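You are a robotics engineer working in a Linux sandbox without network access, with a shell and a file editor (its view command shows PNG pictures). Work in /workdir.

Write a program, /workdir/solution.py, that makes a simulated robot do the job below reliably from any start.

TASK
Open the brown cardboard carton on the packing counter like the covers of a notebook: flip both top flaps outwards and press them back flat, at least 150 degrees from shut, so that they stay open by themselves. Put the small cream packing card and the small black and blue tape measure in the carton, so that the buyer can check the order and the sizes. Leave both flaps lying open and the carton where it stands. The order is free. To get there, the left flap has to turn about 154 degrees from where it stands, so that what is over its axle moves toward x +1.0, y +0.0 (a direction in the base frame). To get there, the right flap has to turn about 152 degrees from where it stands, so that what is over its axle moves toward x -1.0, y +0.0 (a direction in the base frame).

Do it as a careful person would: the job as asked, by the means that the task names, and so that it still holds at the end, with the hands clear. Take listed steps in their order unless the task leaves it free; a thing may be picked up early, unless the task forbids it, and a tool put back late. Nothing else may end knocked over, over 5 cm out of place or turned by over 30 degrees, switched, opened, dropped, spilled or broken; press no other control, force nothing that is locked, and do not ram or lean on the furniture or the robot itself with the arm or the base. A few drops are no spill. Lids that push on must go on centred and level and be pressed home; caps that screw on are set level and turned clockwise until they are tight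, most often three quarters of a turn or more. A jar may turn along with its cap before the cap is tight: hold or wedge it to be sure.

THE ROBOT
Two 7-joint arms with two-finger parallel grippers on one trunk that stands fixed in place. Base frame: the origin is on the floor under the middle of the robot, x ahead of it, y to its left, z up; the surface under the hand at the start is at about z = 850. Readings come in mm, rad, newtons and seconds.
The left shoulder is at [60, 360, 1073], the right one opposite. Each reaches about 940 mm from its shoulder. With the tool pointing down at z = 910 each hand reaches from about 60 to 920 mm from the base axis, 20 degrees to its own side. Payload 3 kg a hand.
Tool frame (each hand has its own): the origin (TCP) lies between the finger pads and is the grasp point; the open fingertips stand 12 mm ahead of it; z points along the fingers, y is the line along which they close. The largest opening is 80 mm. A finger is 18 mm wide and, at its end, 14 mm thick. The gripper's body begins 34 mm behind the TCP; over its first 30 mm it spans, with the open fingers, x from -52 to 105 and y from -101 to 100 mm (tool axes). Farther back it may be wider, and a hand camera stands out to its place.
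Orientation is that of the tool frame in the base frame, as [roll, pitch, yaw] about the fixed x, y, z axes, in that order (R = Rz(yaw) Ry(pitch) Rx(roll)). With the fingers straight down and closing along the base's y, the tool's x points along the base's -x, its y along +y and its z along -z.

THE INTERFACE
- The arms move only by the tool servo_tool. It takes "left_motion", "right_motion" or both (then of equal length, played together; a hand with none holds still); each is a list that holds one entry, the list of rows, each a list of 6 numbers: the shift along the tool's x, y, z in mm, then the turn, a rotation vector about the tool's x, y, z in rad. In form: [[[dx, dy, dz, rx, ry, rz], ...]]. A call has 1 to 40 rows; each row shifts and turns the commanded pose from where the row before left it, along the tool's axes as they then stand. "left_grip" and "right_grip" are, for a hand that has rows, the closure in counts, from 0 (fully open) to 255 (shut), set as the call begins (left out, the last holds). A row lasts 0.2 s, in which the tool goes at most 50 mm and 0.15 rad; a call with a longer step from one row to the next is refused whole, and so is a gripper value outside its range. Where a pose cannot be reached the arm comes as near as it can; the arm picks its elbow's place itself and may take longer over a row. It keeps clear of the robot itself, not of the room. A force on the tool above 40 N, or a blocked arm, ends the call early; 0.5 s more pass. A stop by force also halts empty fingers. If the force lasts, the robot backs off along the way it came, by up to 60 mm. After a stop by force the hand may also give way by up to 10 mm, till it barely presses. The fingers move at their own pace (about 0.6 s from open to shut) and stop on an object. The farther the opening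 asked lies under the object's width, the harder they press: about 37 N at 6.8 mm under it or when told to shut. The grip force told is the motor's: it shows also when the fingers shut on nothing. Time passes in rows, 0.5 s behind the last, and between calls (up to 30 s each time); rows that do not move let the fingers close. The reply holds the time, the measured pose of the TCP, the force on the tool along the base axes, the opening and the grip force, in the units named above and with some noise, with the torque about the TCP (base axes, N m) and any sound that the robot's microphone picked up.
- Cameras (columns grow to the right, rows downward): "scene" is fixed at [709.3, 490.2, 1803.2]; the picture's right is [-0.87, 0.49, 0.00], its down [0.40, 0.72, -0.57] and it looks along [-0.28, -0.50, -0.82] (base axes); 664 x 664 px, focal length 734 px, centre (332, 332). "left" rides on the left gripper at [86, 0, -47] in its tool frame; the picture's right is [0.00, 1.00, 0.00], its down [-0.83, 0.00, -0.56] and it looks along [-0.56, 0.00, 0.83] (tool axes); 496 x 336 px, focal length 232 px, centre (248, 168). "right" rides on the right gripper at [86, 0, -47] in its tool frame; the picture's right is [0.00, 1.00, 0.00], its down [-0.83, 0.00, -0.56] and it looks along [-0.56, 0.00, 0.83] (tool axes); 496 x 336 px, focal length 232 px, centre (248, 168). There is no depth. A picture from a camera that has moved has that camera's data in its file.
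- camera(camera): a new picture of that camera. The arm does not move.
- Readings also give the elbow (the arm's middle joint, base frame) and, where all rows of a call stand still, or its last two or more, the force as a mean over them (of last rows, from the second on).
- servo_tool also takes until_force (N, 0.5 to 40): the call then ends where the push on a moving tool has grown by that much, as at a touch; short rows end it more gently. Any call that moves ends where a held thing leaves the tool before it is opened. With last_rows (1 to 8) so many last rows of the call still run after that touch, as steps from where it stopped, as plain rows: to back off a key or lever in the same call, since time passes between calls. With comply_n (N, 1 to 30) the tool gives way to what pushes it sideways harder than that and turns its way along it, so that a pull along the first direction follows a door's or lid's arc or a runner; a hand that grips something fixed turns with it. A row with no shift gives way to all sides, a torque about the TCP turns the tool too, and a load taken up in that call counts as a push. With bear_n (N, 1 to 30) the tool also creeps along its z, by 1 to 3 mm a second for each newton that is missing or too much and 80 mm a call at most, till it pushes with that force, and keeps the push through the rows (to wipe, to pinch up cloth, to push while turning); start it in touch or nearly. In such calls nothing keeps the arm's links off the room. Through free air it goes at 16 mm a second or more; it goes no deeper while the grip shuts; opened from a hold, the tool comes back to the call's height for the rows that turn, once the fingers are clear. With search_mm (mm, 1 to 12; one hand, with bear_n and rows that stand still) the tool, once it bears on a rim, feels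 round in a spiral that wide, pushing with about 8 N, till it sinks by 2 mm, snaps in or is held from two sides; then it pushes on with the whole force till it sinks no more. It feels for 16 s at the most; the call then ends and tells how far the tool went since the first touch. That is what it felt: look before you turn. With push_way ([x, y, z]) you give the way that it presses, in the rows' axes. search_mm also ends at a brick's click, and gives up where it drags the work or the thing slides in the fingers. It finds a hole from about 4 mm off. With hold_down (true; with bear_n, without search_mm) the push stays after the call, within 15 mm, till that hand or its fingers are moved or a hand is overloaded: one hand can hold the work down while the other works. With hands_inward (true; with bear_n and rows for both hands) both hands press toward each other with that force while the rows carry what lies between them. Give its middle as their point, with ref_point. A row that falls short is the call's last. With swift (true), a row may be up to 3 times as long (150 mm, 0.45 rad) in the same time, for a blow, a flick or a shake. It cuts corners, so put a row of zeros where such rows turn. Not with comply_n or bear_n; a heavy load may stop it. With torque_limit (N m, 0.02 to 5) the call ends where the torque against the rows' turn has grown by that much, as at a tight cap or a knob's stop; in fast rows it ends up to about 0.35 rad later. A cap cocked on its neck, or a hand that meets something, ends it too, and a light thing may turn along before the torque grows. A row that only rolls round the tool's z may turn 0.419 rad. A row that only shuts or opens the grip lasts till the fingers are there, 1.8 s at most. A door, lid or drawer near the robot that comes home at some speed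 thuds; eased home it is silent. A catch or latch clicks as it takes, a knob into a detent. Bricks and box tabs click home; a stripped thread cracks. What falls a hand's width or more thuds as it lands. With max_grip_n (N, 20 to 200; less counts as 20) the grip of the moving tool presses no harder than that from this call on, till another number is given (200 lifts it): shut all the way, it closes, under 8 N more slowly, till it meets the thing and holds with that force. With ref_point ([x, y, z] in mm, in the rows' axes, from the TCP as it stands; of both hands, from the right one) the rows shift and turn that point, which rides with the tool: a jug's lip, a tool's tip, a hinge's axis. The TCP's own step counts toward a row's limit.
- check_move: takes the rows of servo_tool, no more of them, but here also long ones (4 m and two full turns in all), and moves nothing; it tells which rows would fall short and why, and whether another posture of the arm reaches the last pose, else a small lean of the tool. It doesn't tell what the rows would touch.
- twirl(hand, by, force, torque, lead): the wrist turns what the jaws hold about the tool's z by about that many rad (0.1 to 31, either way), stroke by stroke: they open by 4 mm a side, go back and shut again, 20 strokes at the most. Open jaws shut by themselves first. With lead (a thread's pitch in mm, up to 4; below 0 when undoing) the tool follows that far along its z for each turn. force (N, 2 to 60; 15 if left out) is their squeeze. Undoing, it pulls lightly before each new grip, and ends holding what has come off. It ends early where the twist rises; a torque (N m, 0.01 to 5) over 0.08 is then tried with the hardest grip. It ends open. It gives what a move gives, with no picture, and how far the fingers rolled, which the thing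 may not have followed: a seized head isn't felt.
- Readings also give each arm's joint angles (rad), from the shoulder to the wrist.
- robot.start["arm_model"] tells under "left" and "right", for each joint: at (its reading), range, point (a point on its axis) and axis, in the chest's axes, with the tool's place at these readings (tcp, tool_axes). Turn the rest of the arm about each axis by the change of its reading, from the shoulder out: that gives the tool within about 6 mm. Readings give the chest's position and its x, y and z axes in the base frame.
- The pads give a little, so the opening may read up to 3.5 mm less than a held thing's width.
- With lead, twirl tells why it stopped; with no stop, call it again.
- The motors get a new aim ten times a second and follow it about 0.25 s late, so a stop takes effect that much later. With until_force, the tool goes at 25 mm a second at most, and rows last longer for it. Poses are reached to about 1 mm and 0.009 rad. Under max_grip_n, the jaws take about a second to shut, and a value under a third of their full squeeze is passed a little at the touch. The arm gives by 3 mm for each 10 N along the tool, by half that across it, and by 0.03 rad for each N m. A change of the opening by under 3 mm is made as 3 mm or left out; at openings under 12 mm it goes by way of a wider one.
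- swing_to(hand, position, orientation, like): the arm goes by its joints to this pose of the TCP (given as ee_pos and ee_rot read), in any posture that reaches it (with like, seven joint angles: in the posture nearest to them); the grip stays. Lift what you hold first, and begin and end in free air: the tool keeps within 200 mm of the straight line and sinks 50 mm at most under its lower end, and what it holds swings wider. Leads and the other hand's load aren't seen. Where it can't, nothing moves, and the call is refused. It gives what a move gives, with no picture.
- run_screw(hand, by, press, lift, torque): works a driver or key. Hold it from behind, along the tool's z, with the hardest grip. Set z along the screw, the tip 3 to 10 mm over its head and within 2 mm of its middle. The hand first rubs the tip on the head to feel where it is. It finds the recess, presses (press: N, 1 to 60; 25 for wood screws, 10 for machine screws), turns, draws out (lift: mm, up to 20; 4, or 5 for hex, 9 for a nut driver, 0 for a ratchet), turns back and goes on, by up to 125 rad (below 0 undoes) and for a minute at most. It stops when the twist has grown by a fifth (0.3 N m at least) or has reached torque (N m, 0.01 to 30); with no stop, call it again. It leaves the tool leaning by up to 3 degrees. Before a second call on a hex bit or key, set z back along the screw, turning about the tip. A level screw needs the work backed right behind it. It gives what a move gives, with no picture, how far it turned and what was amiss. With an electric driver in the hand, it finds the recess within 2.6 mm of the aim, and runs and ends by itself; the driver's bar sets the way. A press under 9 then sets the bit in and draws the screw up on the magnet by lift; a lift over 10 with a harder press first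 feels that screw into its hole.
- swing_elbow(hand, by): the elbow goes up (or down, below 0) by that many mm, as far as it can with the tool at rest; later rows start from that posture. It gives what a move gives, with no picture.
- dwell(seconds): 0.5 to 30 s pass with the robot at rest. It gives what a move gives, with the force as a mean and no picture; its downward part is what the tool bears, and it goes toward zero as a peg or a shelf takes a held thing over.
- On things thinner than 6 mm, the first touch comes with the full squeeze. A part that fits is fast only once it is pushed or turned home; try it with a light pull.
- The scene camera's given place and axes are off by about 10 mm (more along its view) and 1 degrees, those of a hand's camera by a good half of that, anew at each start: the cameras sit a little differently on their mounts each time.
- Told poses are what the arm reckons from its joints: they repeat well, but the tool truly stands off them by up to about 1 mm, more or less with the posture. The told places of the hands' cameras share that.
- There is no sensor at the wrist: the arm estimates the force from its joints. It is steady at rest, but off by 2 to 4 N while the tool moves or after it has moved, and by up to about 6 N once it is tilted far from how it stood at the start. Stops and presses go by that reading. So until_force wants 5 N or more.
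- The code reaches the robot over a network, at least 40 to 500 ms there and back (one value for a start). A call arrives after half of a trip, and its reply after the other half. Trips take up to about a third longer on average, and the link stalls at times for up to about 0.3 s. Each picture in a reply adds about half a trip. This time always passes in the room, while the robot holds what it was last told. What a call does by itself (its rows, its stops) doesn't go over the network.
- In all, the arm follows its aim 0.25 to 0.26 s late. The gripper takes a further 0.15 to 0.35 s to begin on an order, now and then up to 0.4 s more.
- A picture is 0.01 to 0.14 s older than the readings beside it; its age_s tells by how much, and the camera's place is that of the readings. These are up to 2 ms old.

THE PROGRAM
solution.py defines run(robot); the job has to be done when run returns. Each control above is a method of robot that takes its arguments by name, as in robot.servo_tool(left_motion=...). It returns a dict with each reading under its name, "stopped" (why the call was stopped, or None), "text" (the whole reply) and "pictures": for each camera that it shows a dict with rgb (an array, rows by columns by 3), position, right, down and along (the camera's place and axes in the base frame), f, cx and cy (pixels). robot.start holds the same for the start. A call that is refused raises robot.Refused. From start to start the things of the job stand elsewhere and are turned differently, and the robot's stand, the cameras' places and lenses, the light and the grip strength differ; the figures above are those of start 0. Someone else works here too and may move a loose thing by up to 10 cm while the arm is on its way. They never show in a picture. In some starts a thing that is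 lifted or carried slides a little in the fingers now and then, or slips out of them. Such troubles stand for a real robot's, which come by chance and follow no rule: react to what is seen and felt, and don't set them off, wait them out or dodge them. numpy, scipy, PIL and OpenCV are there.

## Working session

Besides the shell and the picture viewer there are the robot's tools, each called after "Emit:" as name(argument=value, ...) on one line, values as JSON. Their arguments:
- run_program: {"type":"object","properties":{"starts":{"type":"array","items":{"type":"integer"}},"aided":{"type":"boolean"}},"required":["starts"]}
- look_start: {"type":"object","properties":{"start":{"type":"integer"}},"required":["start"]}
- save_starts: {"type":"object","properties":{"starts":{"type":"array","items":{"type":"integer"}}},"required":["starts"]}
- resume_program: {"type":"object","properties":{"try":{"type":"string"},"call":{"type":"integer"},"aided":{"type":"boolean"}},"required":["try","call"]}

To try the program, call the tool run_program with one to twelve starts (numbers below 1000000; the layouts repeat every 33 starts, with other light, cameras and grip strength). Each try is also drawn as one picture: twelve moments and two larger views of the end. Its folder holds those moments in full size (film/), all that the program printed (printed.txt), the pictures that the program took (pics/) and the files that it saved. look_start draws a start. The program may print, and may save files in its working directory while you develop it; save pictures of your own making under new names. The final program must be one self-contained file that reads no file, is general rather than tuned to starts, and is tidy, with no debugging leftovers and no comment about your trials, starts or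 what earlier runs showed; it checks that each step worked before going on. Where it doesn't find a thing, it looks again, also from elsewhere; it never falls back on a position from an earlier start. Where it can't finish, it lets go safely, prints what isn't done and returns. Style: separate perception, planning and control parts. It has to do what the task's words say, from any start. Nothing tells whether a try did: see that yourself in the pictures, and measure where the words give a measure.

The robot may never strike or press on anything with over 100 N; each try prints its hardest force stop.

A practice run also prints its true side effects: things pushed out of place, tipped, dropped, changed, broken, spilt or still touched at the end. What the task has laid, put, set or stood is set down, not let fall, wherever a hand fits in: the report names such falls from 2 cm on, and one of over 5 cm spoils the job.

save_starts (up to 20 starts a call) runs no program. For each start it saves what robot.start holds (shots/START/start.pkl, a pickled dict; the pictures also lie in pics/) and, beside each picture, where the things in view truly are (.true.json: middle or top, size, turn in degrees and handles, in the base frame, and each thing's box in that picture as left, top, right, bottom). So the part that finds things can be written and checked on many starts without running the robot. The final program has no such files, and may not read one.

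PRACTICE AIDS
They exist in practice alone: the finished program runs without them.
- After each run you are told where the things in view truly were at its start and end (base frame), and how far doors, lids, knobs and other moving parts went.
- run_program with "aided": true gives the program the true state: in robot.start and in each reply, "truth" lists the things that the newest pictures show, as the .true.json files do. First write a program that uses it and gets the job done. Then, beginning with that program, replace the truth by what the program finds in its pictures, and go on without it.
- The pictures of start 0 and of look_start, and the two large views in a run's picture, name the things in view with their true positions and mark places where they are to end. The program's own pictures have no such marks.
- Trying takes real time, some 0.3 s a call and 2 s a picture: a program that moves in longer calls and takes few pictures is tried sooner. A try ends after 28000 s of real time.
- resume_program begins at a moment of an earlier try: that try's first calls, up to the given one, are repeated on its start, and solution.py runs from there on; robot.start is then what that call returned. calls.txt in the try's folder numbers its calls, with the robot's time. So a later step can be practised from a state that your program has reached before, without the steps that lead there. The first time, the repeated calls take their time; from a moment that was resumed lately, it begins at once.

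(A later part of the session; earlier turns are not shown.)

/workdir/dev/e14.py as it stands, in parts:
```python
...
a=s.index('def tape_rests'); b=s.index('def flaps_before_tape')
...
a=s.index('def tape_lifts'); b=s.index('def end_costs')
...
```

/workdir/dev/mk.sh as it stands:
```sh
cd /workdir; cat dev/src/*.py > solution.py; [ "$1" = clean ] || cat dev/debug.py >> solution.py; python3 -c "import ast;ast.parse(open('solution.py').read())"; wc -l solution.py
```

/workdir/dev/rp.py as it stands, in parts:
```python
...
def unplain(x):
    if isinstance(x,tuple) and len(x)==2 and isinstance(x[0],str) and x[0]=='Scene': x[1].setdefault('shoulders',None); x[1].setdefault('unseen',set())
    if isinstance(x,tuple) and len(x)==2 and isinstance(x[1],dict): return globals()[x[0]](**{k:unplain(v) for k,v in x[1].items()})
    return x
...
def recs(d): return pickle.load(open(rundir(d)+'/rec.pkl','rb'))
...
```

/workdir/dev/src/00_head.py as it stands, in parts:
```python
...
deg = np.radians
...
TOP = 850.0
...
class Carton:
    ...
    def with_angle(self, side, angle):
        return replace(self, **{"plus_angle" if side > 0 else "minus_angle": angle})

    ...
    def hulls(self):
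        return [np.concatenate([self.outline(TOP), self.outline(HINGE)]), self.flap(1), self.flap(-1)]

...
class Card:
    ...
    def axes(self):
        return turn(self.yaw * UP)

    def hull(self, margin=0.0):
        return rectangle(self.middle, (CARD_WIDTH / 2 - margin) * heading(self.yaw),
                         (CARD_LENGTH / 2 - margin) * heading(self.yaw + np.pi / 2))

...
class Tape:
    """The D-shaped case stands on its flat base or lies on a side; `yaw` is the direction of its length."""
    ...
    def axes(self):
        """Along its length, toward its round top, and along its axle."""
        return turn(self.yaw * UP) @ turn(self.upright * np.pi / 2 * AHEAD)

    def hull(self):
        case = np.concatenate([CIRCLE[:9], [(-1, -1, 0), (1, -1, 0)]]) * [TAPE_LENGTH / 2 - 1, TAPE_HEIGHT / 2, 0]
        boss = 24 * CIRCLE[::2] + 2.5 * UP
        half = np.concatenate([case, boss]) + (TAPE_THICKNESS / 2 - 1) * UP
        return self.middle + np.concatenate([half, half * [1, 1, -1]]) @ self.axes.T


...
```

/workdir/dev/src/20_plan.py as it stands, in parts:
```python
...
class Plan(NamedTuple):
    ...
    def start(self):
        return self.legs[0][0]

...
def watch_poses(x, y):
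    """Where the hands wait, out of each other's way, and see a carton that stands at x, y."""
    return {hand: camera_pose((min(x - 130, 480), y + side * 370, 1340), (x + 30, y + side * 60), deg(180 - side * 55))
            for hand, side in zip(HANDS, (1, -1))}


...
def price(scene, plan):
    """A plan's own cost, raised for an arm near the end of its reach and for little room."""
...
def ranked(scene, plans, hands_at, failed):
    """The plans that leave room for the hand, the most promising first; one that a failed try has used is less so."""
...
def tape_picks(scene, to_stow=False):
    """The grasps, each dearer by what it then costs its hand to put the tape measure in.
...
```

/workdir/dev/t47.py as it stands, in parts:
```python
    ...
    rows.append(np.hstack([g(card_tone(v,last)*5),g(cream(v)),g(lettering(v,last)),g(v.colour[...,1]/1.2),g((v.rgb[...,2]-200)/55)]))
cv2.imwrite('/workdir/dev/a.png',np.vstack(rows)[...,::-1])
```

```bash
cd /workdir; python3 - <<'E'
from PIL import Image, ImageDraw
import glob
d='runs/095_start452/pics/'
names=['043_left','048_left','058_left','063_left','067_left','077_left','082_left','092_left','098_left']
W,H=496,336
im=Image.new('RGB',(W*3,H*3))
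for i,n in enumerate(names):
    p=Image.open(d+n+'.png').convert('RGB')
    ImageDraw.Draw(p).text((4,4),n,fill=(255,0,0))
    im.paste(p,((i%3)*W,(i//3)*H))
im.save('dev/z452.png')
E
cat dev/debug.py | head -80; cat dev/rp.py | head -60
```

```text
# ---- dev only
import time as _time, os as _os
np.set_printoptions(precision=1, suppress=True, linewidth=200)
_LOG=open('log.txt','w'); _TR={}; _N=Counter()
def _log(*a): print(*a,file=_LOG,flush=True)
class _Robot:
    def __init__(s,r): s.r=r; s.start=r.start; s.Refused=r.Refused; s.note(r.start); s.t=0
    def note(s,rep):
        t=rep.get('truth')
        if t:
            for x in (t.get('things',t) if isinstance(t,dict) else t): _TR[x['name']]=x
    def __getattr__(s,name):
        def call(**k):
            _N['all']+=1; rep=getattr(s.r,name)(**k); s.note(rep); _N[name]+=1
            if name=='check_move':
                if 'fall short' in rep['text']: _log('      check',rep['text'].split('(',1)[-1][:90].replace('\n',' '))
            elif name!='camera':
                hs=[h for h in HANDS if h+'_motion' in k or k.get('hand')==h]
                if len(hs)==1:
                    h=hs[0]; _log('      #%d %5.1f %s'%(_N['all'],rep['time'],h[0]),len(k.get(h+'_motion',[[]])[0]),np.array(rep[h+'_ee_pos']),'F',rep[h+'_ft_force'],'w',rep[h+'_gripper_width'],'q',np.array(rep[h+'_joint angles']),'ez',rep[h+'_elbow'][2],(rep['stopped'] or '')[:110],*[x for x in rep if 'sound' in x and rep[x]])
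            return rep
        return call
def _T(k):
    r=[t for n,t in _TR.items() if k in n]; return r[0] if r else None
import pickle as _pk, dataclasses as _dc
_REC=[]
_view=Arms.view
def _v(self,hand,reply):
    v=_view(self,hand,reply); v.tag=(_N['camera'],hand,self.opening(hand)); v.arms=self; return v
Arms.view=_v
def _plain(x):
    if _dc.is_dataclass(x): return (type(x).__name__,{f.name:_plain(getattr(x,f.name)) for f in _dc.fields(x)})
    return x
def _rec(name,views,a,r):
    _REC.append(dict(fn=name,views=[v.tag+tuple(v.arms.lenses[v.hand]) for v in views],args=[_plain(x) for x in a],res=_plain(r),truth=copy.deepcopy(_TR)))
def _wrap(name):
    f=globals()[name]
    def g(views,*a):
        t0=_time.time(); r=f(views,*a); s=''; _rec(name,views,a,r)
        if r and name=='find_carton':
            s=np.array([r.x,r.y,*np.degrees([r.yaw,r.plus_angle,r.minus_angle])]); t=_T('carton')
            if t: s=f"{s} err {np.array([r.x-t['centre'][0],r.y-t['centre'][1],np.degrees(folded(r.yaw-deg(t['yaw'])))])} true {_T('left flap')['now']} {_T('right flap')['now']}"
        elif r and name=='find_bottle':
            t=_T('water bottle'); s=f"{r.middle[:2]} true {t and (t['centre'],t['tilt'])}"
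        elif r:
            t=_T('packing card' if name=='find_card' else 'tape measure'); s=f"{r.middle} {np.degrees(r.yaw):.0f} {getattr(r,'upright','')}"
            if t: s+=f" err {np.array([*(r.middle-t['centre']),np.degrees(folded(r.yaw-deg(t['yaw']+90*(name=='find_card'))))])}"
        _log('   ','[%d]'%(len(_REC)-1),name,len(views),str(s) or None,'%.1fs'%(_time.time()-t0)); return r
    globals()[name]=g
for _n in ('find_carton','find_card','find_tape','find_bottle'): _wrap(_n)
FINDERS.update(tape=find_tape,card=find_card,carton=find_carton,bottle=find_bottle)
_fh=find_held_card
def find_held_card(view,pose):
    r=_fh(view,pose); held=scooped_card(1); k=_T('packing card')
    _REC.append(dict(fn='find_held_card',views=[view.tag+tuple(view.arms.lenses[view.hand])],args=[tuple(pose),held],res=r,truth=copy.deepcopy(_TR)))
    f=lambda h:(pose.placed(h).mean(0),np.round(pose.placed(h)[:,2].min(),1))
    _log('    [%d] held'%(len(_REC)-1),'seen',*(f(r) if r is not None else [None]),'true',k and (k['centre'],k['foot_top_z'][0])); return r
_choose=Job.choose
def _c(self,plans,load=None):
    t0=_time.time(); p,r=_choose(self,plans,load); _log('    plan',p.hand,p.start.position,'z',np.round(p.start.axes[:,2],2).tolist(),'cost %.0f room %.0f open %.0f'%(p.cost,p.room,p.opening),'%.1fs'%(_time.time()-t0)); return p,r
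Job.choose=_c
for _n in ('open_flap','put_tape','put_card','wipe_card','take_stock','shift_bottle'):
    def _mk(n,f):
        def g(self,*a,**k):
            _log(n,*a)
            try: return f(self,*a,**k)
            except Setback as e: _log('  SETBACK',e); raise
        return g
    setattr(Job,_n,_mk(_n,getattr(Job,_n)))
_grip=Arms.grip
def _g(self,hand,opening):
    def show(tag):
        rep=self.robot.r.camera(camera='scene'); self.robot.note(rep); _N['camera']+=1; k=_T('packing card'); _log('    card',tag,k['centre'],k['tilt'],k['foot_top_z'])
    card=opening==AJAR and _TR and self.opening(hand)<5
    if card: show('before')
    _grip(self,hand,opening)
    if card: show('after')
Arms.grip=_g
import glob,time,sys,pickle,os
os.chdir('/workdir/dev')
exec(''.join(open(f).read() for f in sorted(glob.glob('src/[012]*.py'))))
import vis
np.set_printoptions(precision=1,suppress=True,linewidth=200)
def T(tr,k):
    r=[t for n,t in tr.items() if k in n]; return r[0] if r else None
def unplain(x):
    if isinstance(x,tuple) and len(x)==2 and isinstance(x[0],str) and x[0]=='Scene': x[1].setdefault('shoulders',None); x[1].setdefault('unseen',set())
    if isinstance(x,tuple) and len(x)==2 and isinstance(x[1],dict): return globals()[x[0]](**{k:unplain(v) for k,v in x[1].items()})
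    return x
def rundir(n): return n if os.path.isdir(n) else '../runs/'+n
def recs(d): return pickle.load(open(rundir(d)+'/rec.pkl','rb'))
def picfile(d,n,h):
    fs=sorted(glob.glob(rundir(d)+'/pics/*.png')); return f'{rundir(d)}/pics/000_{h}.png' if n==0 else [f for f in fs if '/000_' not in f][n-1]
def getviews(d,r): return [View(vis.load(picfile(d,f,h)),h,o,Lens(m,t)) for f,h,o,m,t in r['views']]
def get(d,i):
    r=recs(d)[i]; return getviews(d,r),[unplain(a) for a in r['args']],r
def draw(v,hulls,col=(0,255,0),im=None,s=2):
    if im is None: im=cv2.resize(np.clip(v.rgb,0,255).astype(np.uint8),None,fx=s,fy=s)
    for h in hulls:
        p=((v.project(h)+.5)*s-.5); cv2.polylines(im,[cv2.convexHull(np.clip(p,-1e4,1e4).astype(np.int32))],True,col,1)
    return im
```

View /workdir/dev/z452.png

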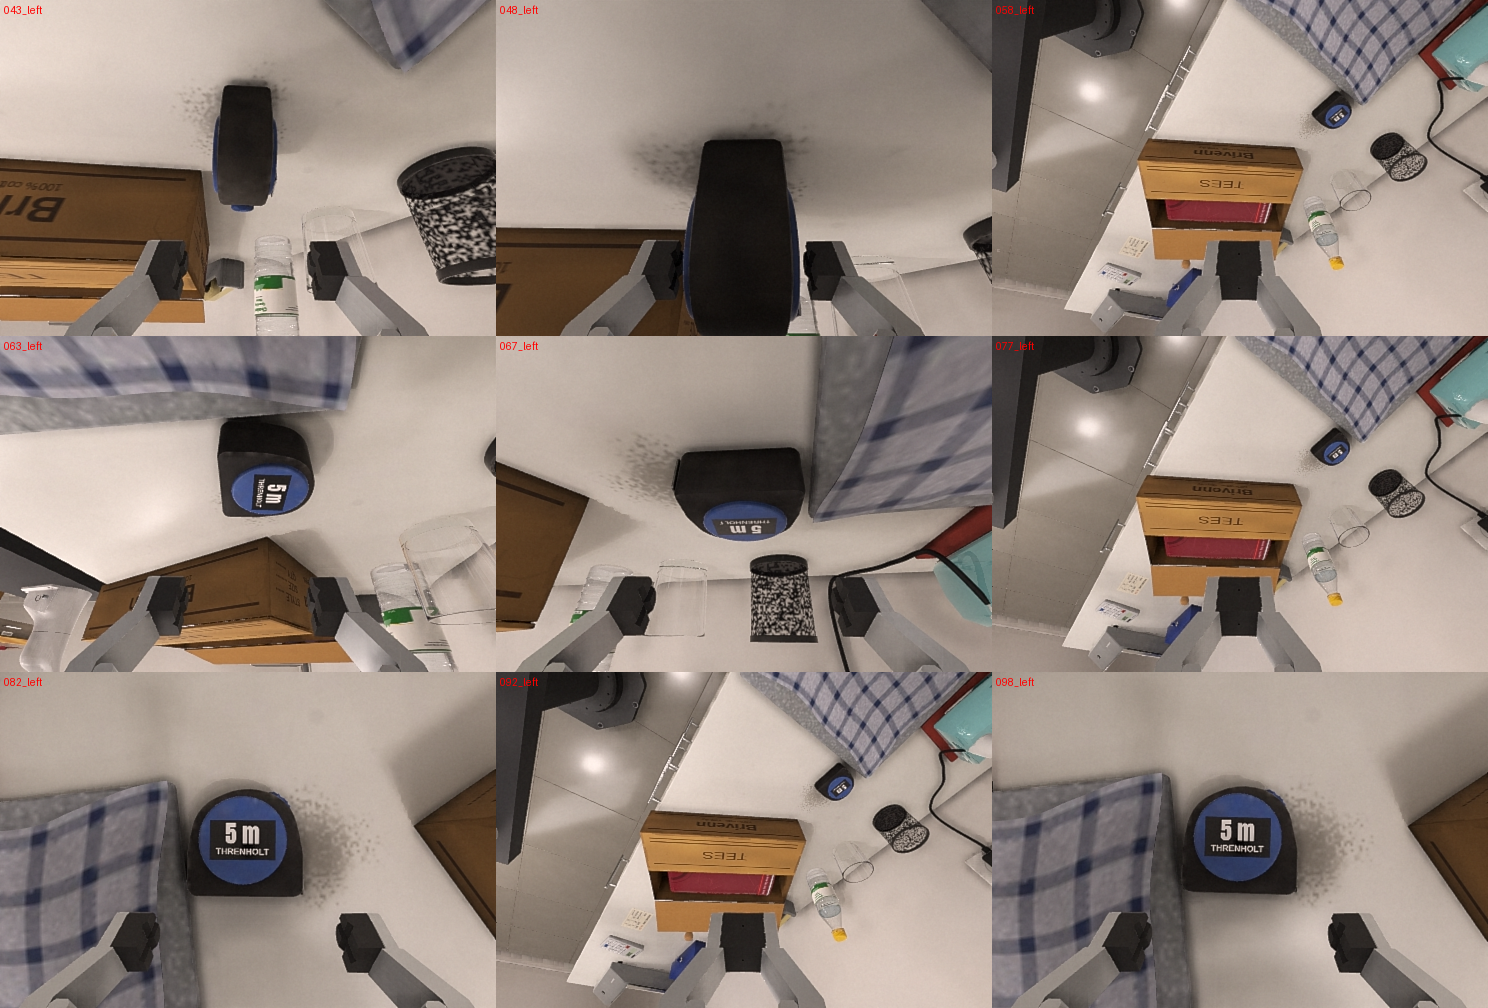

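```bash
cd /workdir; cat dev/src/12_room.py; sed -n 1,347p dev/src/00_head.py
```

```text
def find_counter(views):
    """The x of the counter's front edge and of the wall behind it, or None."""
    pitch = 2.0
    grid = level_grid((150, -650), (1250, 500), pitch, TOP)
    steps, ridges = [], []
    for view in views:
        pixels = view.project(grid)
        seen = ndimage.minimum_filter1d(sample(view.clear, pixels), 15, axis=0) > 0.99
        level = np.log(sample(view.colour.mean(2), pixels) + 0.1)
        step = ndimage.gaussian_filter1d(level, 1.0, axis=0, order=1)
        ridge = ndimage.gaussian_filter1d(level, 2.0, axis=0, order=2)
        steps.append(np.where(seen, np.clip(step, -0.03, 0.03), np.nan))
        ridges.append(np.where(seen, np.clip(ridge, -0.004, 0.004), np.nan))
    x = grid[:, 0, 0]

    def profile(images):
        stack = np.concatenate(images, axis=1)
        return np.nansum(stack, axis=1) / (np.isfinite(stack).sum(1) + 100)

    front = profile(steps) * (x < 650)
    if front.max() < 0.008:
        return None
    near = np.abs(x - x[front.argmax()]) <= 3 * pitch
    edge = np.average(x[near], weights=np.maximum(front[near] - 0.5 * front.max(), 0))
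    return edge, x[np.argmax(profile(ridges) * (x > edge + 400))]


def agreement(views, images, grid):
    """How well the fine detail of the images matches at each point of a level grid."""
    total, own, count = 0.0, 0.0, 0.0
    for view, image in zip(views, images):
        pixels = view.project(grid)
        seen = cv2.blur(sample(view.clear, pixels), (9, 9)) > 0.99
        detail = sample(image, pixels)
        detail -= cv2.blur(detail, (7, 7))
        detail *= (seen / np.sqrt(cv2.blur((detail ** 2).sum(2), (7, 7)) + 0.02 ** 2))[..., None]
        total, own, count = total + detail, own + (detail ** 2).sum(2), count + seen
    shared = cv2.blur((total ** 2).sum(2) - own, (7, 7)) / np.maximum(count * (count - 1), 1)
    return np.where(count >= 3, shared - 0.6 / np.maximum(count, 1), 0).astype(np.float32)


def find_clutter(views, edge, wall):
    """Points on what stands on the counter: where the views agree, and most see nothing better along their rays."""
    pitch, low = 3.0, np.array([edge + 10, -750])
    floor = np.array([(x, y, TOP) for x in (edge - 250, edge + 4) for y in (-250, 250)])
    views = [view.without([floor + (view.position[1] + y) * LEFT for y in (-450, 0, 450)]) for view in views]
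    grids = [level_grid(low, (wall - 20, 800), pitch, z) for z in TOP + np.arange(0, 250, 8.0)]
    light_and_hue = np.array([[0.33, 0.7], [0.33, 0], [0.33, -0.7]], np.float32)
    images = [np.log(view.colour + 0.15) @ light_and_hue for view in views]
    scores = [agreement(views, images, grid) for grid in grids]
    points = np.concatenate([grid[score > 0.2] for grid, score in zip(grids, scores)])
    values = np.concatenate([score[score > 0.2] for score in scores])
    votes = np.zeros(len(points))
    for view in views:
        rows, columns = view.clear.shape
        pixels = np.mgrid[:columns:2, :rows:2].T
        best = np.max([sample(score, (view.on_level(pixels, grid[0, 0, 2])[..., 1::-1] - low[::-1]) / pitch)
                       for grid, score in zip(grids, scores)], axis=0)
        at = (view.project(points) / 2).T[::-1]
        rival = ndimage.map_coordinates(best * view.clear[::2, ::2], at, order=1)
        votes += (rival > 0) * np.where(values > 0.85 * rival, 1.0, -2.0)
    points = points[(votes > 0) & (points[:, 2] > TOP + 10)]
    return points[cKDTree(points).query_ball_point(points, 14.0, return_length=True) >= 18]


def find_marks(views, edge, wall):
    """Points where most views show detail on the plain counter, as on things too low to count as clutter."""
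    grid, count, marked = level_grid((edge + 14, -800), (wall - 20, 800), 3.0, TOP + 2), 0, 0
    for view in views:
        pixels = view.project(grid)
        seen = cv2.blur(sample(view.clear, pixels), (7, 7)) > 0.99
        slope = ndimage.gaussian_gradient_magnitude(np.log(sample(view.colour.mean(2), pixels) + 0.1), 1.0)
        count, marked = count + seen, marked + (seen & (slope > 0.025))
    return grid[::2, ::2][(marked > 0.65 * np.maximum(count, 2))[::2, ::2]]


def foreign(points, scene):
    """The points that belong to none of the things of the job."""
    other = np.any(np.abs(scene.carton.local(points)) > np.array([HALF_WIDTH, HALF_LENGTH]) + 22, axis=1)
    if scene.tape:
        other &= np.linalg.norm((points - scene.tape.middle)[:, :2], axis=1) > 52
    if scene.bottle:
        ahead, aside, _ = (points - scene.bottle.middle).T
        other &= np.hypot(np.minimum(ahead, 0), aside) > BOTTLE_RADIUS + 20     # what shows through it misleads
    if scene.card:
        other &= scene.card.gaps(points) > 10
    return points[other]


def columns_under(points):
    tops = {}
    for x, y, z in points:
        cell = (round(x / 12) * 12, round(y / 12) * 12)
        tops[cell] = max(z, tops.get(cell, TOP))
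    return np.array([(x, y, z) for (x, y), top in tops.items() for z in np.arange(top, TOP, -25)]).reshape(-1, 3)


"""Open the carton and put the tape measure and the packing card in it.

A flap is hooked with the shut fingers and swung over; if the water bottle stands in its way, that
is first stood a little aside. The tape measure and the card are stood in the two free ends of the
carton, between the shirts and the wall. If an open flap would cover the tape measure, it waits on
the shirts till that flap is open. The card is slid part way over the counter's edge and taken by
its faces. After each step the hands stand back and look, and what they see decides the next step.

Units are mm, rad and N, in the robot's base frame unless said otherwise.
"""
import copy
import itertools
from collections import Counter
from contextlib import contextmanager, suppress
from dataclasses import dataclass, replace
from functools import cache, partial
from typing import NamedTuple

import cv2
import numpy as np
from scipy import ndimage
from scipy.optimize import least_squares
from scipy.spatial import cKDTree
from scipy.spatial.transform import Rotation

deg = np.radians
AHEAD, LEFT, UP = np.eye(3)
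CIRCLE = np.array([(np.cos(angle), np.sin(angle), 0.0) for angle in np.arange(16) * np.pi / 8])
HANDS = ("left", "right")
OTHER = {"left": "right", "right": "left"}
SAME_PLACE = 9.0                            # how far apart two sightings of a thing that has not moved may be

# The counter and the things of the job.
TOP = 850.0
HANDLE_DEPTH, HANDLE_TOP = 40.0, TOP - 48   # the cupboard handles below the counter's edge
HALF_WIDTH, HALF_LENGTH = 118.5, 185.0      # the carton, across and along its hinges
FLOOR, SHIRTS, RIM, HINGE = TOP + 3, TOP + 79, TOP + 89, TOP + 91
SHIRTS_HALF_WIDTH, SHIRTS_HALF_LENGTH = 108.0, 138.0
END_PLACE = 163.0                           # along the carton: amid the free end between the shirts and the wall
FLAP_WIDTH, FLAP_HALF_LENGTH, BOARD = 114.0, 183.0, 3.0
FLAP_FLAT = deg(166)                        # where a flap is left
FLAP_OPEN = deg(157)                        # the 150 degrees asked for, and a margin for measuring
CARD_LENGTH, CARD_WIDTH = 127.0, 76.0
TAPE_LENGTH, TAPE_THICKNESS, TAPE_HEIGHT = 72.0, 32.0, 67.0
BOTTLE_RADIUS, BOTTLE_SHOULDER = 32.0, TOP + 155
CAP_RADIUS, CAP_FOOT, CAP_TOP = 16.0, TOP + 197, TOP + 216

# The hand, in its tool frame.
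SHUT, AJAR, WIDE = 0.0, 13.0, 80.0
TIP, FINGER_HALF_WIDTH = 12.0, 9.0
CAMERA_PLACE = np.array([86.0, 0.0, -47.0])
CAMERA_PITCH = deg(34.3)
CAMERA_AXES = np.array([[0.0, -np.cos(CAMERA_PITCH), -np.sin(CAMERA_PITCH)],
                        [1.0, 0.0, 0.0],
                        [0.0, -np.sin(CAMERA_PITCH), np.cos(CAMERA_PITCH)]])
PADS = (np.array([9.0, 0.0, -2.6]) - CAMERA_PLACE) @ CAMERA_AXES    # their middle as the camera sees it, in its axes


class Setback(Exception):
    """A step did not work out; the job takes stock and goes on from what it then sees."""


class Lost(Setback):
    """The fingers hold nothing."""


# ======================================================================================
# Geometry
# ======================================================================================

def unit(vector):
    return vector / np.linalg.norm(vector, axis=-1, keepdims=True)


def heading(yaw):
    return np.array([np.cos(yaw), np.sin(yaw), 0.0])


def folded(yaw):
    """The same line's direction, within a quarter turn of 0."""
    return (yaw + np.pi / 2) % np.pi - np.pi / 2


def yaw_between(a, b):
    """The turn about the upright from one direction to another, seen from above."""
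    return np.arctan2(np.cross(a, b)[2], a[:2] @ b[:2])


def turn(rotation_vector):
    return Rotation.from_rotvec(rotation_vector).as_matrix()


def frame(z, x):
    """The axes whose z is given and whose x is as near to the given one as it can be."""
    z = unit(z)
    x = unit(x - z * (x @ z))
    return np.column_stack([x, np.cross(z, x), z])


def at_height(point, z):
    return np.array([point[0], point[1], z])


def rectangle(middle, half_a, half_b):
    return np.array([middle + i * half_a + j * half_b for i, j in ((-1, -1), (1, -1), (1, 1), (-1, 1))])


def patch(corners, pitch=10.0):
    """A grid of points on a parallelogram."""
    side_a, side_b = corners[1] - corners[0], corners[3] - corners[0]
    a, b = (np.linspace(0, 1, int(np.linalg.norm(side) / pitch) + 2) for side in (side_a, side_b))
    return (corners[0] + a[:, None, None] * side_a + b[None, :, None] * side_b).reshape(-1, 3)


class Pose(NamedTuple):
    position: np.ndarray
    axes: np.ndarray

    def shifted(self, shift):
        return Pose(self.position + shift, self.axes)

    def carried(self, thing, goal):
        """This pose, moved along with a thing that goes to its goal."""
        rotation = goal.axes @ thing.axes.T
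        return Pose(goal.middle + rotation @ (self.position - thing.middle), rotation @ self.axes)

    def local(self, points):
        return (points - self.position) @ self.axes

    def placed(self, points):
        return self.position + points @ self.axes.T

    def turn_to(self, other):
        """The rotation vector, in this pose's axes, that leads to the other's axes."""
        return Rotation.from_matrix(self.axes.T @ other.axes).as_rotvec()

    def distance(self, other):
        """A measure in mm of both shift and turn."""
        return np.linalg.norm(other.position - self.position) + 100 * np.linalg.norm(self.turn_to(other))


def in_steps(path, step, angle):
    """The poses that divide a path into steps no longer than these, without its first."""
    poses = []
    for a, b in zip(path, path[1:]):
        shift, twist = b.position - a.position, a.turn_to(b)
        count = int(max(np.linalg.norm(shift) / step, np.linalg.norm(twist) / angle)) + 1
        poses += [Pose(a.position + shift * part, a.axes @ turn(twist * part))
                  for part in np.arange(1, count + 1) / count]
    return poses


@dataclass(frozen=True)
class Carton:
    """Flap `side` (+1 or -1) has its hinge at side * HALF_WIDTH along `across`."""
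    x: float
    y: float
    yaw: float
    plus_angle: float
    minus_angle: float

    @property
    def middle(self):
        return self.point(0, 0, TOP)

    @property
    def across(self):
        return heading(self.yaw)

    @property
    def along(self):
        return heading(self.yaw + np.pi / 2)

    def point(self, across, along, z):
        return np.array([self.x, self.y, z]) + across * self.across + along * self.along

    def local(self, points):
        """Coordinates across and along, from the middle."""
        return (points - self.middle) @ np.column_stack([self.across, self.along])

    def angle(self, side):
        return self.plus_angle if side > 0 else self.minus_angle

    def with_angle(self, side, angle):
        return replace(self, **{"plus_angle" if side > 0 else "minus_angle": angle})

    def flap(self, side):
        half = FLAP_WIDTH / 2 * (UP * np.sin(self.angle(side)) - side * self.across * np.cos(self.angle(side)))
        return rectangle(self.point(side * HALF_WIDTH, 0, HINGE) + half, half, FLAP_HALF_LENGTH * self.along)

    def bears(self, thing):
        """Whether a thing's middle is over the inside of the carton, or of an open flap."""
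        across, along = self.local(thing.middle)
        width = HALF_WIDTH + FLAP_WIDTH * max(0, -np.cos(self.angle(across)))
        return abs(across) < width and abs(along) < HALF_LENGTH and self.angle(across) > deg(60)

    def holds(self, thing):
        """Whether a thing lies within the walls, with no part of it on a flap."""
        return self.bears(thing) and np.abs(self.local(thing.hull())[:, 0]).max() < HALF_WIDTH + 2

    def sweep_gap(self, point):
        """How far a point is, seen from above, from the carton with its flaps open; below 0 within them."""
        beyond = np.abs(self.local(point)) - [HALF_WIDTH - FLAP_WIDTH * np.cos(FLAP_FLAT), FLAP_HALF_LENGTH]
        return np.linalg.norm(np.maximum(beyond, 0)) + min(beyond.max(), 0)

    def draped(self, points):
        """The points, let down on the shirts or on an open flap."""
        across = self.local(points)[..., :1]
        out, slope = np.abs(across) - HALF_WIDTH, -np.tan(np.where(across > 0, self.plus_angle, self.minus_angle))
        z = np.interp(out, (-5, 0), (SHIRTS, HINGE + BOARD / 2)) + np.maximum(out, 0) * np.clip(slope, 0, 1)
        return np.concatenate([points[..., :2], z], axis=-1)

    def shirts(self):
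        """Points on top of the shirts, short of their rounded ends."""
        halves = SHIRTS_HALF_WIDTH * self.across, (SHIRTS_HALF_LENGTH - 20) * self.along
        return patch(rectangle(self.point(0, 0, SHIRTS), *halves), 20.0)

    def hem(self, end):
        """Points on top of the shirts, in a strip at one of their ends."""
        middle = self.point(0, end * (SHIRTS_HALF_LENGTH - 25), SHIRTS)
        return patch(rectangle(middle, (SHIRTS_HALF_WIDTH - 8) * self.across, 15 * self.along), 4.0)

    def outline(self, z):
        return rectangle(self.point(0, 0, z), HALF_WIDTH * self.across, HALF_LENGTH * self.along)

    def hulls(self):
        return [np.concatenate([self.outline(TOP), self.outline(HINGE)]), self.flap(1), self.flap(-1)]

    def may_hide(self, point, eye):
        """False if both lie beyond the same end or side of the carton."""
        extent, both = self.local(np.concatenate(self.hulls())), self.local(np.array([point, eye]))
        return not np.any((both > extent.max(0)).all(0) | (both < extent.min(0)).all(0))

    def points(self):
        foot, rim = self.outline(TOP), self.outline(RIM)
        faces = [np.array([foot[i - 1], foot[i], rim[i], rim[i - 1]]) for i in range(4)]
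        faces += [self.flap(side) + BOARD / 2 * UP for side in (-1, 1)]
        return np.concatenate([patch(face, 12.0) for face in faces])


@dataclass(frozen=True)
class Card:
    """It lies flat at height `level`, or stands on the carton's FLOOR; `yaw` is the direction of its short sides."""
    x: float
    y: float
    yaw: float
    level: float

    @property
    def middle(self):
        return np.array([self.x, self.y, self.level + 0.5])

    @property
    def axes(self):
        return turn(self.yaw * UP)

    def hull(self, margin=0.0):
        return rectangle(self.middle, (CARD_WIDTH / 2 - margin) * heading(self.yaw),
                         (CARD_LENGTH / 2 - margin) * heading(self.yaw + np.pi / 2))

    def gaps(self, points):
        """How far the points are from the card's outline, seen from above; below 0 within it."""
        local = (points - self.middle) @ self.axes[:, :2]
        return np.max(np.abs(local) - np.array([CARD_WIDTH, CARD_LENGTH]) / 2, axis=1)


@dataclass(frozen=True)
class Tape:
    """The D-shaped case stands on its flat base or lies on a side; `yaw` is the direction of its length."""
    x: float
    y: float
    yaw: float
    level: float
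    upright: bool

    @property
    def middle(self):
        return np.array([self.x, self.y, self.level + (TAPE_HEIGHT if self.upright else TAPE_THICKNESS) / 2])

    @property
    def axes(self):
        """Along its length, toward its round top, and along its axle."""
        return turn(self.yaw * UP) @ turn(self.upright * np.pi / 2 * AHEAD)

    def hull(self):
        case = np.concatenate([CIRCLE[:9], [(-1, -1, 0), (1, -1, 0)]]) * [TAPE_LENGTH / 2 - 1, TAPE_HEIGHT / 2, 0]
        boss = 24 * CIRCLE[::2] + 2.5 * UP
        half = np.concatenate([case, boss]) + (TAPE_THICKNESS / 2 - 1) * UP
        return self.middle + np.concatenate([half, half * [1, 1, -1]]) @ self.axes.T


@dataclass(frozen=True)
class Bottle:
    """The water bottle, which may stand in the way of a flap. It is seen and held by its cap."""
    x: float
    y: float

    @property
    def middle(self):
        return np.array([self.x, self.y, (CAP_FOOT + CAP_TOP) / 2])

    def rings(self, heights):
        radii = np.interp(heights, (BOTTLE_SHOULDER, CAP_FOOT), (BOTTLE_RADIUS, CAP_RADIUS))
        return np.concatenate([at_height(self.middle, z) + radius * CIRCLE for z, radius in zip(heights, radii)])

    def hull(self):
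        return self.rings((CAP_FOOT, CAP_TOP))

    def points(self):
        return self.rings(np.linspace(TOP, CAP_TOP, 12))


@dataclass
class Scene:
    """What is known of the room."""
    edge: float
    wall: float
    carton: Carton
    shoulders: dict
    unseen: set                     # the things whose place is None or a guess, till they are seen again
    clutter: np.ndarray = None      # points in the other things that stand on the counter
    marks: np.ndarray = None        # points where the counter is not bare
    card: Card = None
    tape: Tape = None
    bottle: Bottle = None
    bottle_goal: Bottle = None      # where it has to go, if it stands in the way

    def known(self, name):
        return None if name in self.unseen else getattr(self, name)

    def guess(self, name, thing):
        setattr(self, name, thing)
        self.unseen.add(name)

    def stowed(self, name):
        """Whether a thing has been seen standing in an end of the carton, where it stays."""
        return getattr(self.known(name), "level", None) == FLOOR

    def free_ends(self, name):
        """The ends of the carton that this thing leaves free."""
        taken = np.sign(self.carton.local(self.known(name).middle)[1]) if self.stowed(name) else 0
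        return [end for end in (-1, 1) if end != taken]

    def packed(self, name):
        return name not in self.unseen and self.carton.holds(getattr(self, name))
```

```bash
cd /workdir; sh dev/mk.sh; md5sum solution.py
```

```text
2171 solution.py
e6d399042de49b7565c2a746f26e579d  solution.py
```

Emit:
run_program(starts=[452])

```text
start 452: the program ran to its end; ended at 322 s after 197 calls; force stops 0; side effects: none; picture: runs/096_start452/film.png
truly, at the start (base frame, mm): left flap middle [727.0, -14.0, 952.0], turned to 10.8 degrees (shut 0.0, open 170.0); right flap middle [669.0, 95.0, 954.0], turned to 12.9 degrees (shut 0.0, open 170.0); packing card middle [610.0, -420.0, 850.0], turned -90.0 degrees; unsealed red-marked Brivenn t-shirt carton middle [698.0, 40.0, 895.0], turned 118.0 degrees; tape measure middle [807.0, 304.0, 883.0], turned -58.0 degrees; bagged t-shirt middle [695.0, 41.0, 917.0]; rubber stamp middle [780.0, -330.0, 889.0], turned -90.0 degrees; bagged t-shirt middle [698.0, 41.0, 892.0]
truly, at the end (base frame, mm): left flap middle [778.0, -116.0, 951.0], turned to 169.7 degrees (shut 0.0, open 170.0); right flap middle [617.0, 195.0, 956.0], turned to 164.9 degrees (shut 0.0, open 170.0); packing card middle [554.0, -42.0, 888.0], turned -63.0 degrees; unsealed red-marked Brivenn t-shirt carton middle [697.0, 40.0, 895.0], turned 117.0 degrees; tape measure middle [842.0, 115.0, 887.0], turned -62.0 degrees
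truly, parts that move: left flap turns from 0 (shut) to 170 (open) degrees: 10.8 at the start, 10.8 to 169.7 on the way, 169.7 at the end; right flap turns from 0 (shut) to 170 (open) degrees: 12.9 at the start, 0.3 to 164.9 on the way, 164.9 at the end; top packing counter drawer slides from 0 (shut) to 488 (open) mm: 0 at the start, 0 to 0 on the way, 0 at the end; cash box key turns from 0 (shut) to 90 (open) degrees: 0 at the start, 0 to 0 on the way, 0 at the end; cash box lid turns from 0 (shut) to 105 (open) degrees: -0 at the start, -0 to -0 on the way, -0 at the end
put the tape measure in: it has slipped out of the fingers
put the tape measure in: there is no room for the hand, or no arm reaches
Done.
```

```bash
cd /workdir; grep -v '^      #' runs/096_start452/log.txt | sed -n 1,75p | cut -c1-170; sed -n 80,95p dev/debug.py; cat dev/t74.py | head -40
```

```text
    [0] find_carton 12 [698.5  40.3 -62.2  11.4  13. ] 0.5s
    [1] find_bottle 12 [1001.   100.3] true None 0.1s
    [2] find_card 12 [ 611.3 -420.   850.5] -0  0.4s
    [3] find_tape 12 [807.7 303.9 883.5] 123 True 5.6s
open_flap 1
    plan right [ 629.1   21.9 1084.9] z [0.23, -0.44, -0.87] cost 34 room 40 open 0 12.6s
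    [4] find_carton 1 [698.3  39.8 -62.2  11.4  13. ] 0.0s
    plan right [ 629.    21.3 1084.9] z [0.23, -0.44, -0.87] cost 34 room 40 open 0 1.0s
take_stock
    [5] find_carton 2 [701.1  35.3 -61.5 166.8   1.4] 0.1s
    [6] find_tape 2 [808.4 303.9 883.5] 124 True 0.5s
    [7] find_card 2 [ 611.6 -420.4  850.5] -0  0.1s
    [8] find_bottle 2 [1003.3   95.4] true None 0.1s
put_tape
    plan left [794.  325.1 966.5] z [0.19, -0.28, -0.94] cost 409 room 34 open 54 8.1s
    [9] find_tape 1 [806.2 305.1 883.5] 120 True 0.1s
    plan left [793.3 327.3 966.5] z [0.17, -0.3, -0.94] cost 409 room 34 open 54 4.7s
    [10] find_tape 1 [802.4 301.2 883.5] 109 True 0.1s
    plan left [806.2 305.1 908. ] z [0.17, -0.3, -0.94] cost 0 room 34 open 54 0.6s
    plan left [ 819.2   35.6 1045. ] z [0.16, -0.3, -0.94] cost 341 room 35 open 54 0.4s
  SETBACK it has slipped out of the fingers
take_stock
    [11] find_carton 2 [701.4  35.3 -61.6 166.9   1.4] 0.1s
    [12] find_tape 2 [816.5 309.5 883.5] 83 True 0.5s
    [13] find_card 2 [ 611.6 -420.4  850.5] 0  0.1s
    [14] find_bottle 2 [1003.8   95.2] true None 0.1s
put_tape
    plan left [819.6 335.  966.5] z [-0.04, -0.34, -0.94] cost 431 room 28 open 54 5.0s
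    [15] find_tape 1 [818.8 311.1 883.5] 82 True 0.1s
    plan left [822.6 336.5 966.5] z [-0.05, -0.34, -0.94] cost 432 room 27 open 54 2.1s
    [16] find_tape 1 [822.  312.3 883.5] 88 True 0.1s
    plan left [818.8 311.1 908. ] z [-0.05, -0.34, -0.94] cost 0 room 27 open 54 0.3s
      check row 1: the arm is stretched; short by 29.0 mm and 0.0 rad; another posture of the arm reac
      check row 1: the arm is stretched; short by 29.0 mm and 0.0 rad; another posture of the arm reac
      check row 1: the arm is stretched; short by 29.0 mm and 0.0 rad; another posture of the arm reac
      check row 1: the arm is stretched; short by 29.0 mm and 0.0 rad; another posture of the arm reac
      check row 1: the arm is stretched; short by 29.0 mm and 0.0 rad; another posture of the arm reac
      check row 1: the arm is stretched; short by 29.0 mm and 0.0 rad; another posture of the arm reac
      check row 1: the arm is stretched; short by 29.0 mm and 0.0 rad; another posture of the arm reac
      check row 1: the arm is stretched; short by 29.0 mm and 0.0 rad; another posture of the arm reac
      check row 1: the arm is stretched; short by 29.0 mm and 0.0 rad; another posture of the arm reac
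      check row 1: the arm is stretched; short by 29.0 mm and 0.0 rad; another posture of the arm reac
      check row 1: the arm is stretched; short by 29.0 mm and 0.0 rad; no clear posture reaches the la
      check row 1: the arm is stretched; short by 29.0 mm and 0.0 rad; no clear posture reaches the la
      check row 1: the arm is stretched; short by 29.0 mm and 0.0 rad; no clear posture reaches the la
      check row 1: the arm is stretched; short by 29.0 mm and 0.0 rad; no clear posture reaches the la
      check row 1: the arm is stretched; short by 29.0 mm and 0.0 rad; no clear posture reaches the la
      check row 1: the arm is stretched; short by 29.0 mm and 0.0 rad; no clear posture reaches the la
  SETBACK there is no room for the hand, or no arm reaches
take_stock
    [17] find_carton 2 [701.4  35.4 -61.5 167.    1.5] 0.1s
    [18] find_tape 2 [818.3 309.4 883.5] 80 True 0.5s
    [19] find_card 2 [ 611.8 -420.3  850.5] 0  0.1s
    [20] find_bottle 2 [1003.3   95.9] true None 0.1s
put_tape
    plan left [813.7 284.1 966.5] z [0.06, 0.34, -0.94] cost 451 room 9 open 54 5.9s
    [21] find_tape 1 [819.2 308.  883.5] 81 True 0.1s
    plan left [815.2 282.6 966.5] z [0.05, 0.34, -0.94] cost 451 room 7 open 54 4.0s
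    [22] find_tape 1 [819.2 308.1 883.5] 82 True 0.1s
    plan left [819.2 308.  908. ] z [0.05, 0.34, -0.94] cost 0 room 7 open 54 0.3s
    plan left [ 801.9   26.1 1045. ] z [0.3, 0.16, -0.94] cost 379 room 24 open 54 1.3s
    [23] find_tape 1 [802.2  25.3 962.5] 28 True 0.1s
take_stock
    [24] find_carton 2 [701.1  35.3 -61.5 166.9   1.4] 0.1s
    [25] find_tape 2 [802.2  25.3 962.5] 28 True 0.8s
    [26] find_card 2 [ 611.4 -420.1  850.5] -0  0.1s
    [27] find_bottle 2 [1002.9   96. ] true None 0.1s
open_flap -1
    plan left [ 616.2  -28.3 1070.4] z [-0.08, 0.15, -0.98] cost 88 room 40 open 0 1.2s
    [28] find_carton 1 [700.4  34.9 -61.5 166.9   1.4] 0.0s
    plan left [ 615.4  -28.7 1070.4] z [-0.08, 0.15, -0.98] cost 88 room 40 open 0 0.9s
take_stock
    [29] find_carton 2 [697.7  40.5 -62.5 169.8 164.8] 0.1s
    [30] find_tape 2 [802.2  25.3 962.5] 28 True 0.5s
    [31] find_card 2 [ 611.3 -420.4  850.5] -1  0.1s
Arms.grip=_g
_mv=Arms.move
def _m(self,hand,path,step=FAST,*a,**k):
    if _TR and len(path)==1 and step==SLOW and 8<self.opening(hand)<16:
        for p in path:
            _mv(self,hand,[p],step,*a,**k); rep=self.robot.r.camera(camera='scene'); self.robot.note(rep); _N['camera']+=1; c=_T('packing card'); _log('    card out',c['centre'],c['tilt'],c['foot_top_z'])
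    else: _mv(self,hand,path,step,*a,**k)
Arms.move=_m
_run=run
def run(robot):
    t0=_time.time()
    try: _run(_Robot(robot))
    finally: _pk.dump(_REC,open('rec.pkl','wb'))
    _log('END',dict(_N),'%.0fs'%(_time.time()-t0))
exec(open('/workdir/dev/rp.py').read())
R=recs('092_start400'); sc=[unplain(r['args'][0]) for r in R if r['fn']=='find_card'][-1]
sc.unseen=set(); sc.card=Card(410,-420,0,TOP)
sc.carton=Carton(532,60,deg(-3),deg(167),deg(166)); sc.tape=Tape(401,309,deg(19),TOP,True)
hands=watch_poses(532,60)
picks=ranked(sc,tape_picks(sc),hands,[])
for pick in picks[:4]:
    grasp=pick.legs[1][0]; print('pick',pick.hand,pick.start.position,'cam',pick.start.placed(CAMERA_PLACE),'z',np.round(grasp.axes[:,2],2).tolist(),round(price(sc,pick)),round(pick.room),pick.opening)
    s=replace(sc,unseen={'tape'})
    places=[*tape_slots(s,pick,end_costs(s)),*tape_rests(s,pick,corner_costs(s))]
    load=grasp.local(np.concatenate([sc.tape.hull(),sc.tape.hull()-SLIDE*UP]))
    lift=ranked(s,tape_lifts(s,pick,load),{h:grasp for h in HANDS},[])[0]; at=lift.path[-1]
    room=partial(clearance,s,obstacles(s),opening=70.,load=load)
    print('  lift',at.position,'room at',round(room([at]),1),'up',round(room([at,at.shifted(100*UP)]),1),'places',len(places),len([p for p in places if p.room>0]))
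    for p in ranked(s,places,{h:at for h in HANDS},[])[:3]: print('    ',p.start.position,round(price(s,p)),'goal room',round(room([p.start]),1),'routes',len(list(routes(s,at,p.start,70.,load))))
```

```bash
cd /workdir; cat > dev/t80.py <<'E'
exec(open('/workdir/dev/rp.py').read())
R=recs('096_start452'); sc=unplain(R[13]['args'][0])
sc.unseen=set(); sc.tape=Tape(808,349,deg(-97),TOP,False)
import matplotlib; matplotlib.use('Agg'); import matplotlib.pyplot as plt
E
python3 -c "import matplotlib" 2>&1; cat > dev/t80.py <<'E'
exec(open('/workdir/dev/rp.py').read())
R=recs('096_start452'); sc=unplain(R[13]['args'][0])
sc.unseen=set()
im=np.full((900,1300,3),255,np.uint8)
def P(p): return (int((700-p[1])*1.3),int((1080-p[0])*1.3))
for p in sc.marks: cv2.circle(im,P(p),2,(0,160,0),-1)
for p in sc.clutter: cv2.circle(im,P(p),3,(0,0,255) if p[2]>TOP+45 else (255,0,0),1)
for yaw in (-97,83):
  sc.tape=Tape(808,349,deg(yaw),TOP,False)
  for both in (0,1):
    s=replace(sc,carton=sc.carton.with_angle(-1,deg(166))) if both else sc
    hands=watch_poses(s.carton.x,s.carton.y)
    picks=ranked(s,tape_picks(s),hands,[])
    print('yaw',yaw,'both',both,len(picks))
    for pick in picks[:12]:
        g=pick.legs[1][0]; print('  pick',pick.hand,pick.start.position,'y',np.round(g.axes[:,1],2).tolist(),'z',np.round(g.axes[:,2],2).tolist(),round(price(s,pick)),round(pick.room),pick.opening)
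for p in sc.tape.hull(): cv2.circle(im,P(p),2,(0,0,0),-1)
for h in s.carton.hulls(): cv2.polylines(im,[cv2.convexHull(np.array([P(p) for p in h]))],True,(0,100,200),1)
cv2.imwrite('/workdir/dev/a.png',im)
E
python3 dev/t80.py
```

```text
Traceback (most recent call last):
  File "<string>", line 1, in <module>
    import matplotlib
ModuleNotFoundError: No module named 'matplotlib'
yaw -97 both 0 9
  pick left [765.3 354.2 930.4] y [-0.12, -0.99, 0.0] z [0.57, -0.07, -0.82] 1038 3 80.0
  pick left [776.5 352.9 937. ] y [0.12, 0.99, 0.0] z [0.42, -0.05, -0.91] 1072 4 80.0
  pick left [782.5 352.1 939.5] y [-0.12, -0.99, -0.0] z [0.34, -0.04, -0.94] 1079 4 80.0
  pick left [808. 349. 942.] y [-0.99, 0.12, 0.0] z [-0.0, -0.0, -1.0] 1317 7 80.0
  pick left [808. 349. 942.] y [0.99, -0.12, 0.0] z [0.0, 0.0, -1.0] 1396 12 80.0
  pick left [808. 349. 944.] y [0.12, 0.99, 0.0] z [-0.0, 0.0, -1.0] 1457 4 80.0
  pick left [808. 349. 944.] y [-0.12, -0.99, 0.0] z [0.0, -0.0, -1.0] 1528 4 80.0
  pick left [833.5 345.9 939.5] y [0.12, 0.99, 0.0] z [-0.34, 0.04, -0.94] 2108 3 80.0
  pick left [839.5 345.1 937. ] y [-0.12, -0.99, 0.0] z [-0.42, 0.05, -0.91] 2727 3 80.0
yaw -97 both 1 2
  pick left [833.5 345.9 939.5] y [0.12, 0.99, 0.0] z [-0.34, 0.04, -0.94] 1939 3 80.0
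  pick left [839.5 345.1 937. ] y [-0.12, -0.99, 0.0] z [-0.42, 0.05, -0.91] 2323 3 80.0
yaw 83 both 0 9
  pick left [776.5 352.9 937. ] y [0.12, 0.99, 0.0] z [0.42, -0.05, -0.91] 872 4 80.0
  pick left [782.5 352.1 939.5] y [-0.12, -0.99, -0.0] z [0.34, -0.04, -0.94] 901 4 80.0
  pick left [765.3 354.2 930.4] y [-0.12, -0.99, 0.0] z [0.57, -0.07, -0.82] 968 3 80.0
  pick left [808. 349. 942.] y [0.99, -0.12, 0.0] z [0.0, 0.0, -1.0] 1244 12 80.0
  pick left [808. 349. 942.] y [-0.99, 0.12, 0.0] z [-0.0, -0.0, -1.0] 1434 7 80.0
  pick left [808. 349. 944.] y [0.12, 0.99, 0.0] z [-0.0, 0.0, -1.0] 1457 4 80.0
  pick left [808. 349. 944.] y [-0.12, -0.99, 0.0] z [0.0, -0.0, -1.0] 1505 4 80.0
  pick left [833.5 345.9 939.5] y [0.12, 0.99, 0.0] z [-0.34, 0.04, -0.94] 2273 3 80.0
  pick left [839.5 345.1 937. ] y [-0.12, -0.99, 0.0] z [-0.42, 0.05, -0.91] 2927 3 80.0
yaw 83 both 1 2
  pick left [833.5 345.9 939.5] y [0.12, 0.99, 0.0] z [-0.34, 0.04, -0.94] 1967 3 80.0
  pick left [839.5 345.1 937. ] y [-0.12, -0.99, 0.0] z [-0.42, 0.05, -0.91] 2583 3 80.0
```

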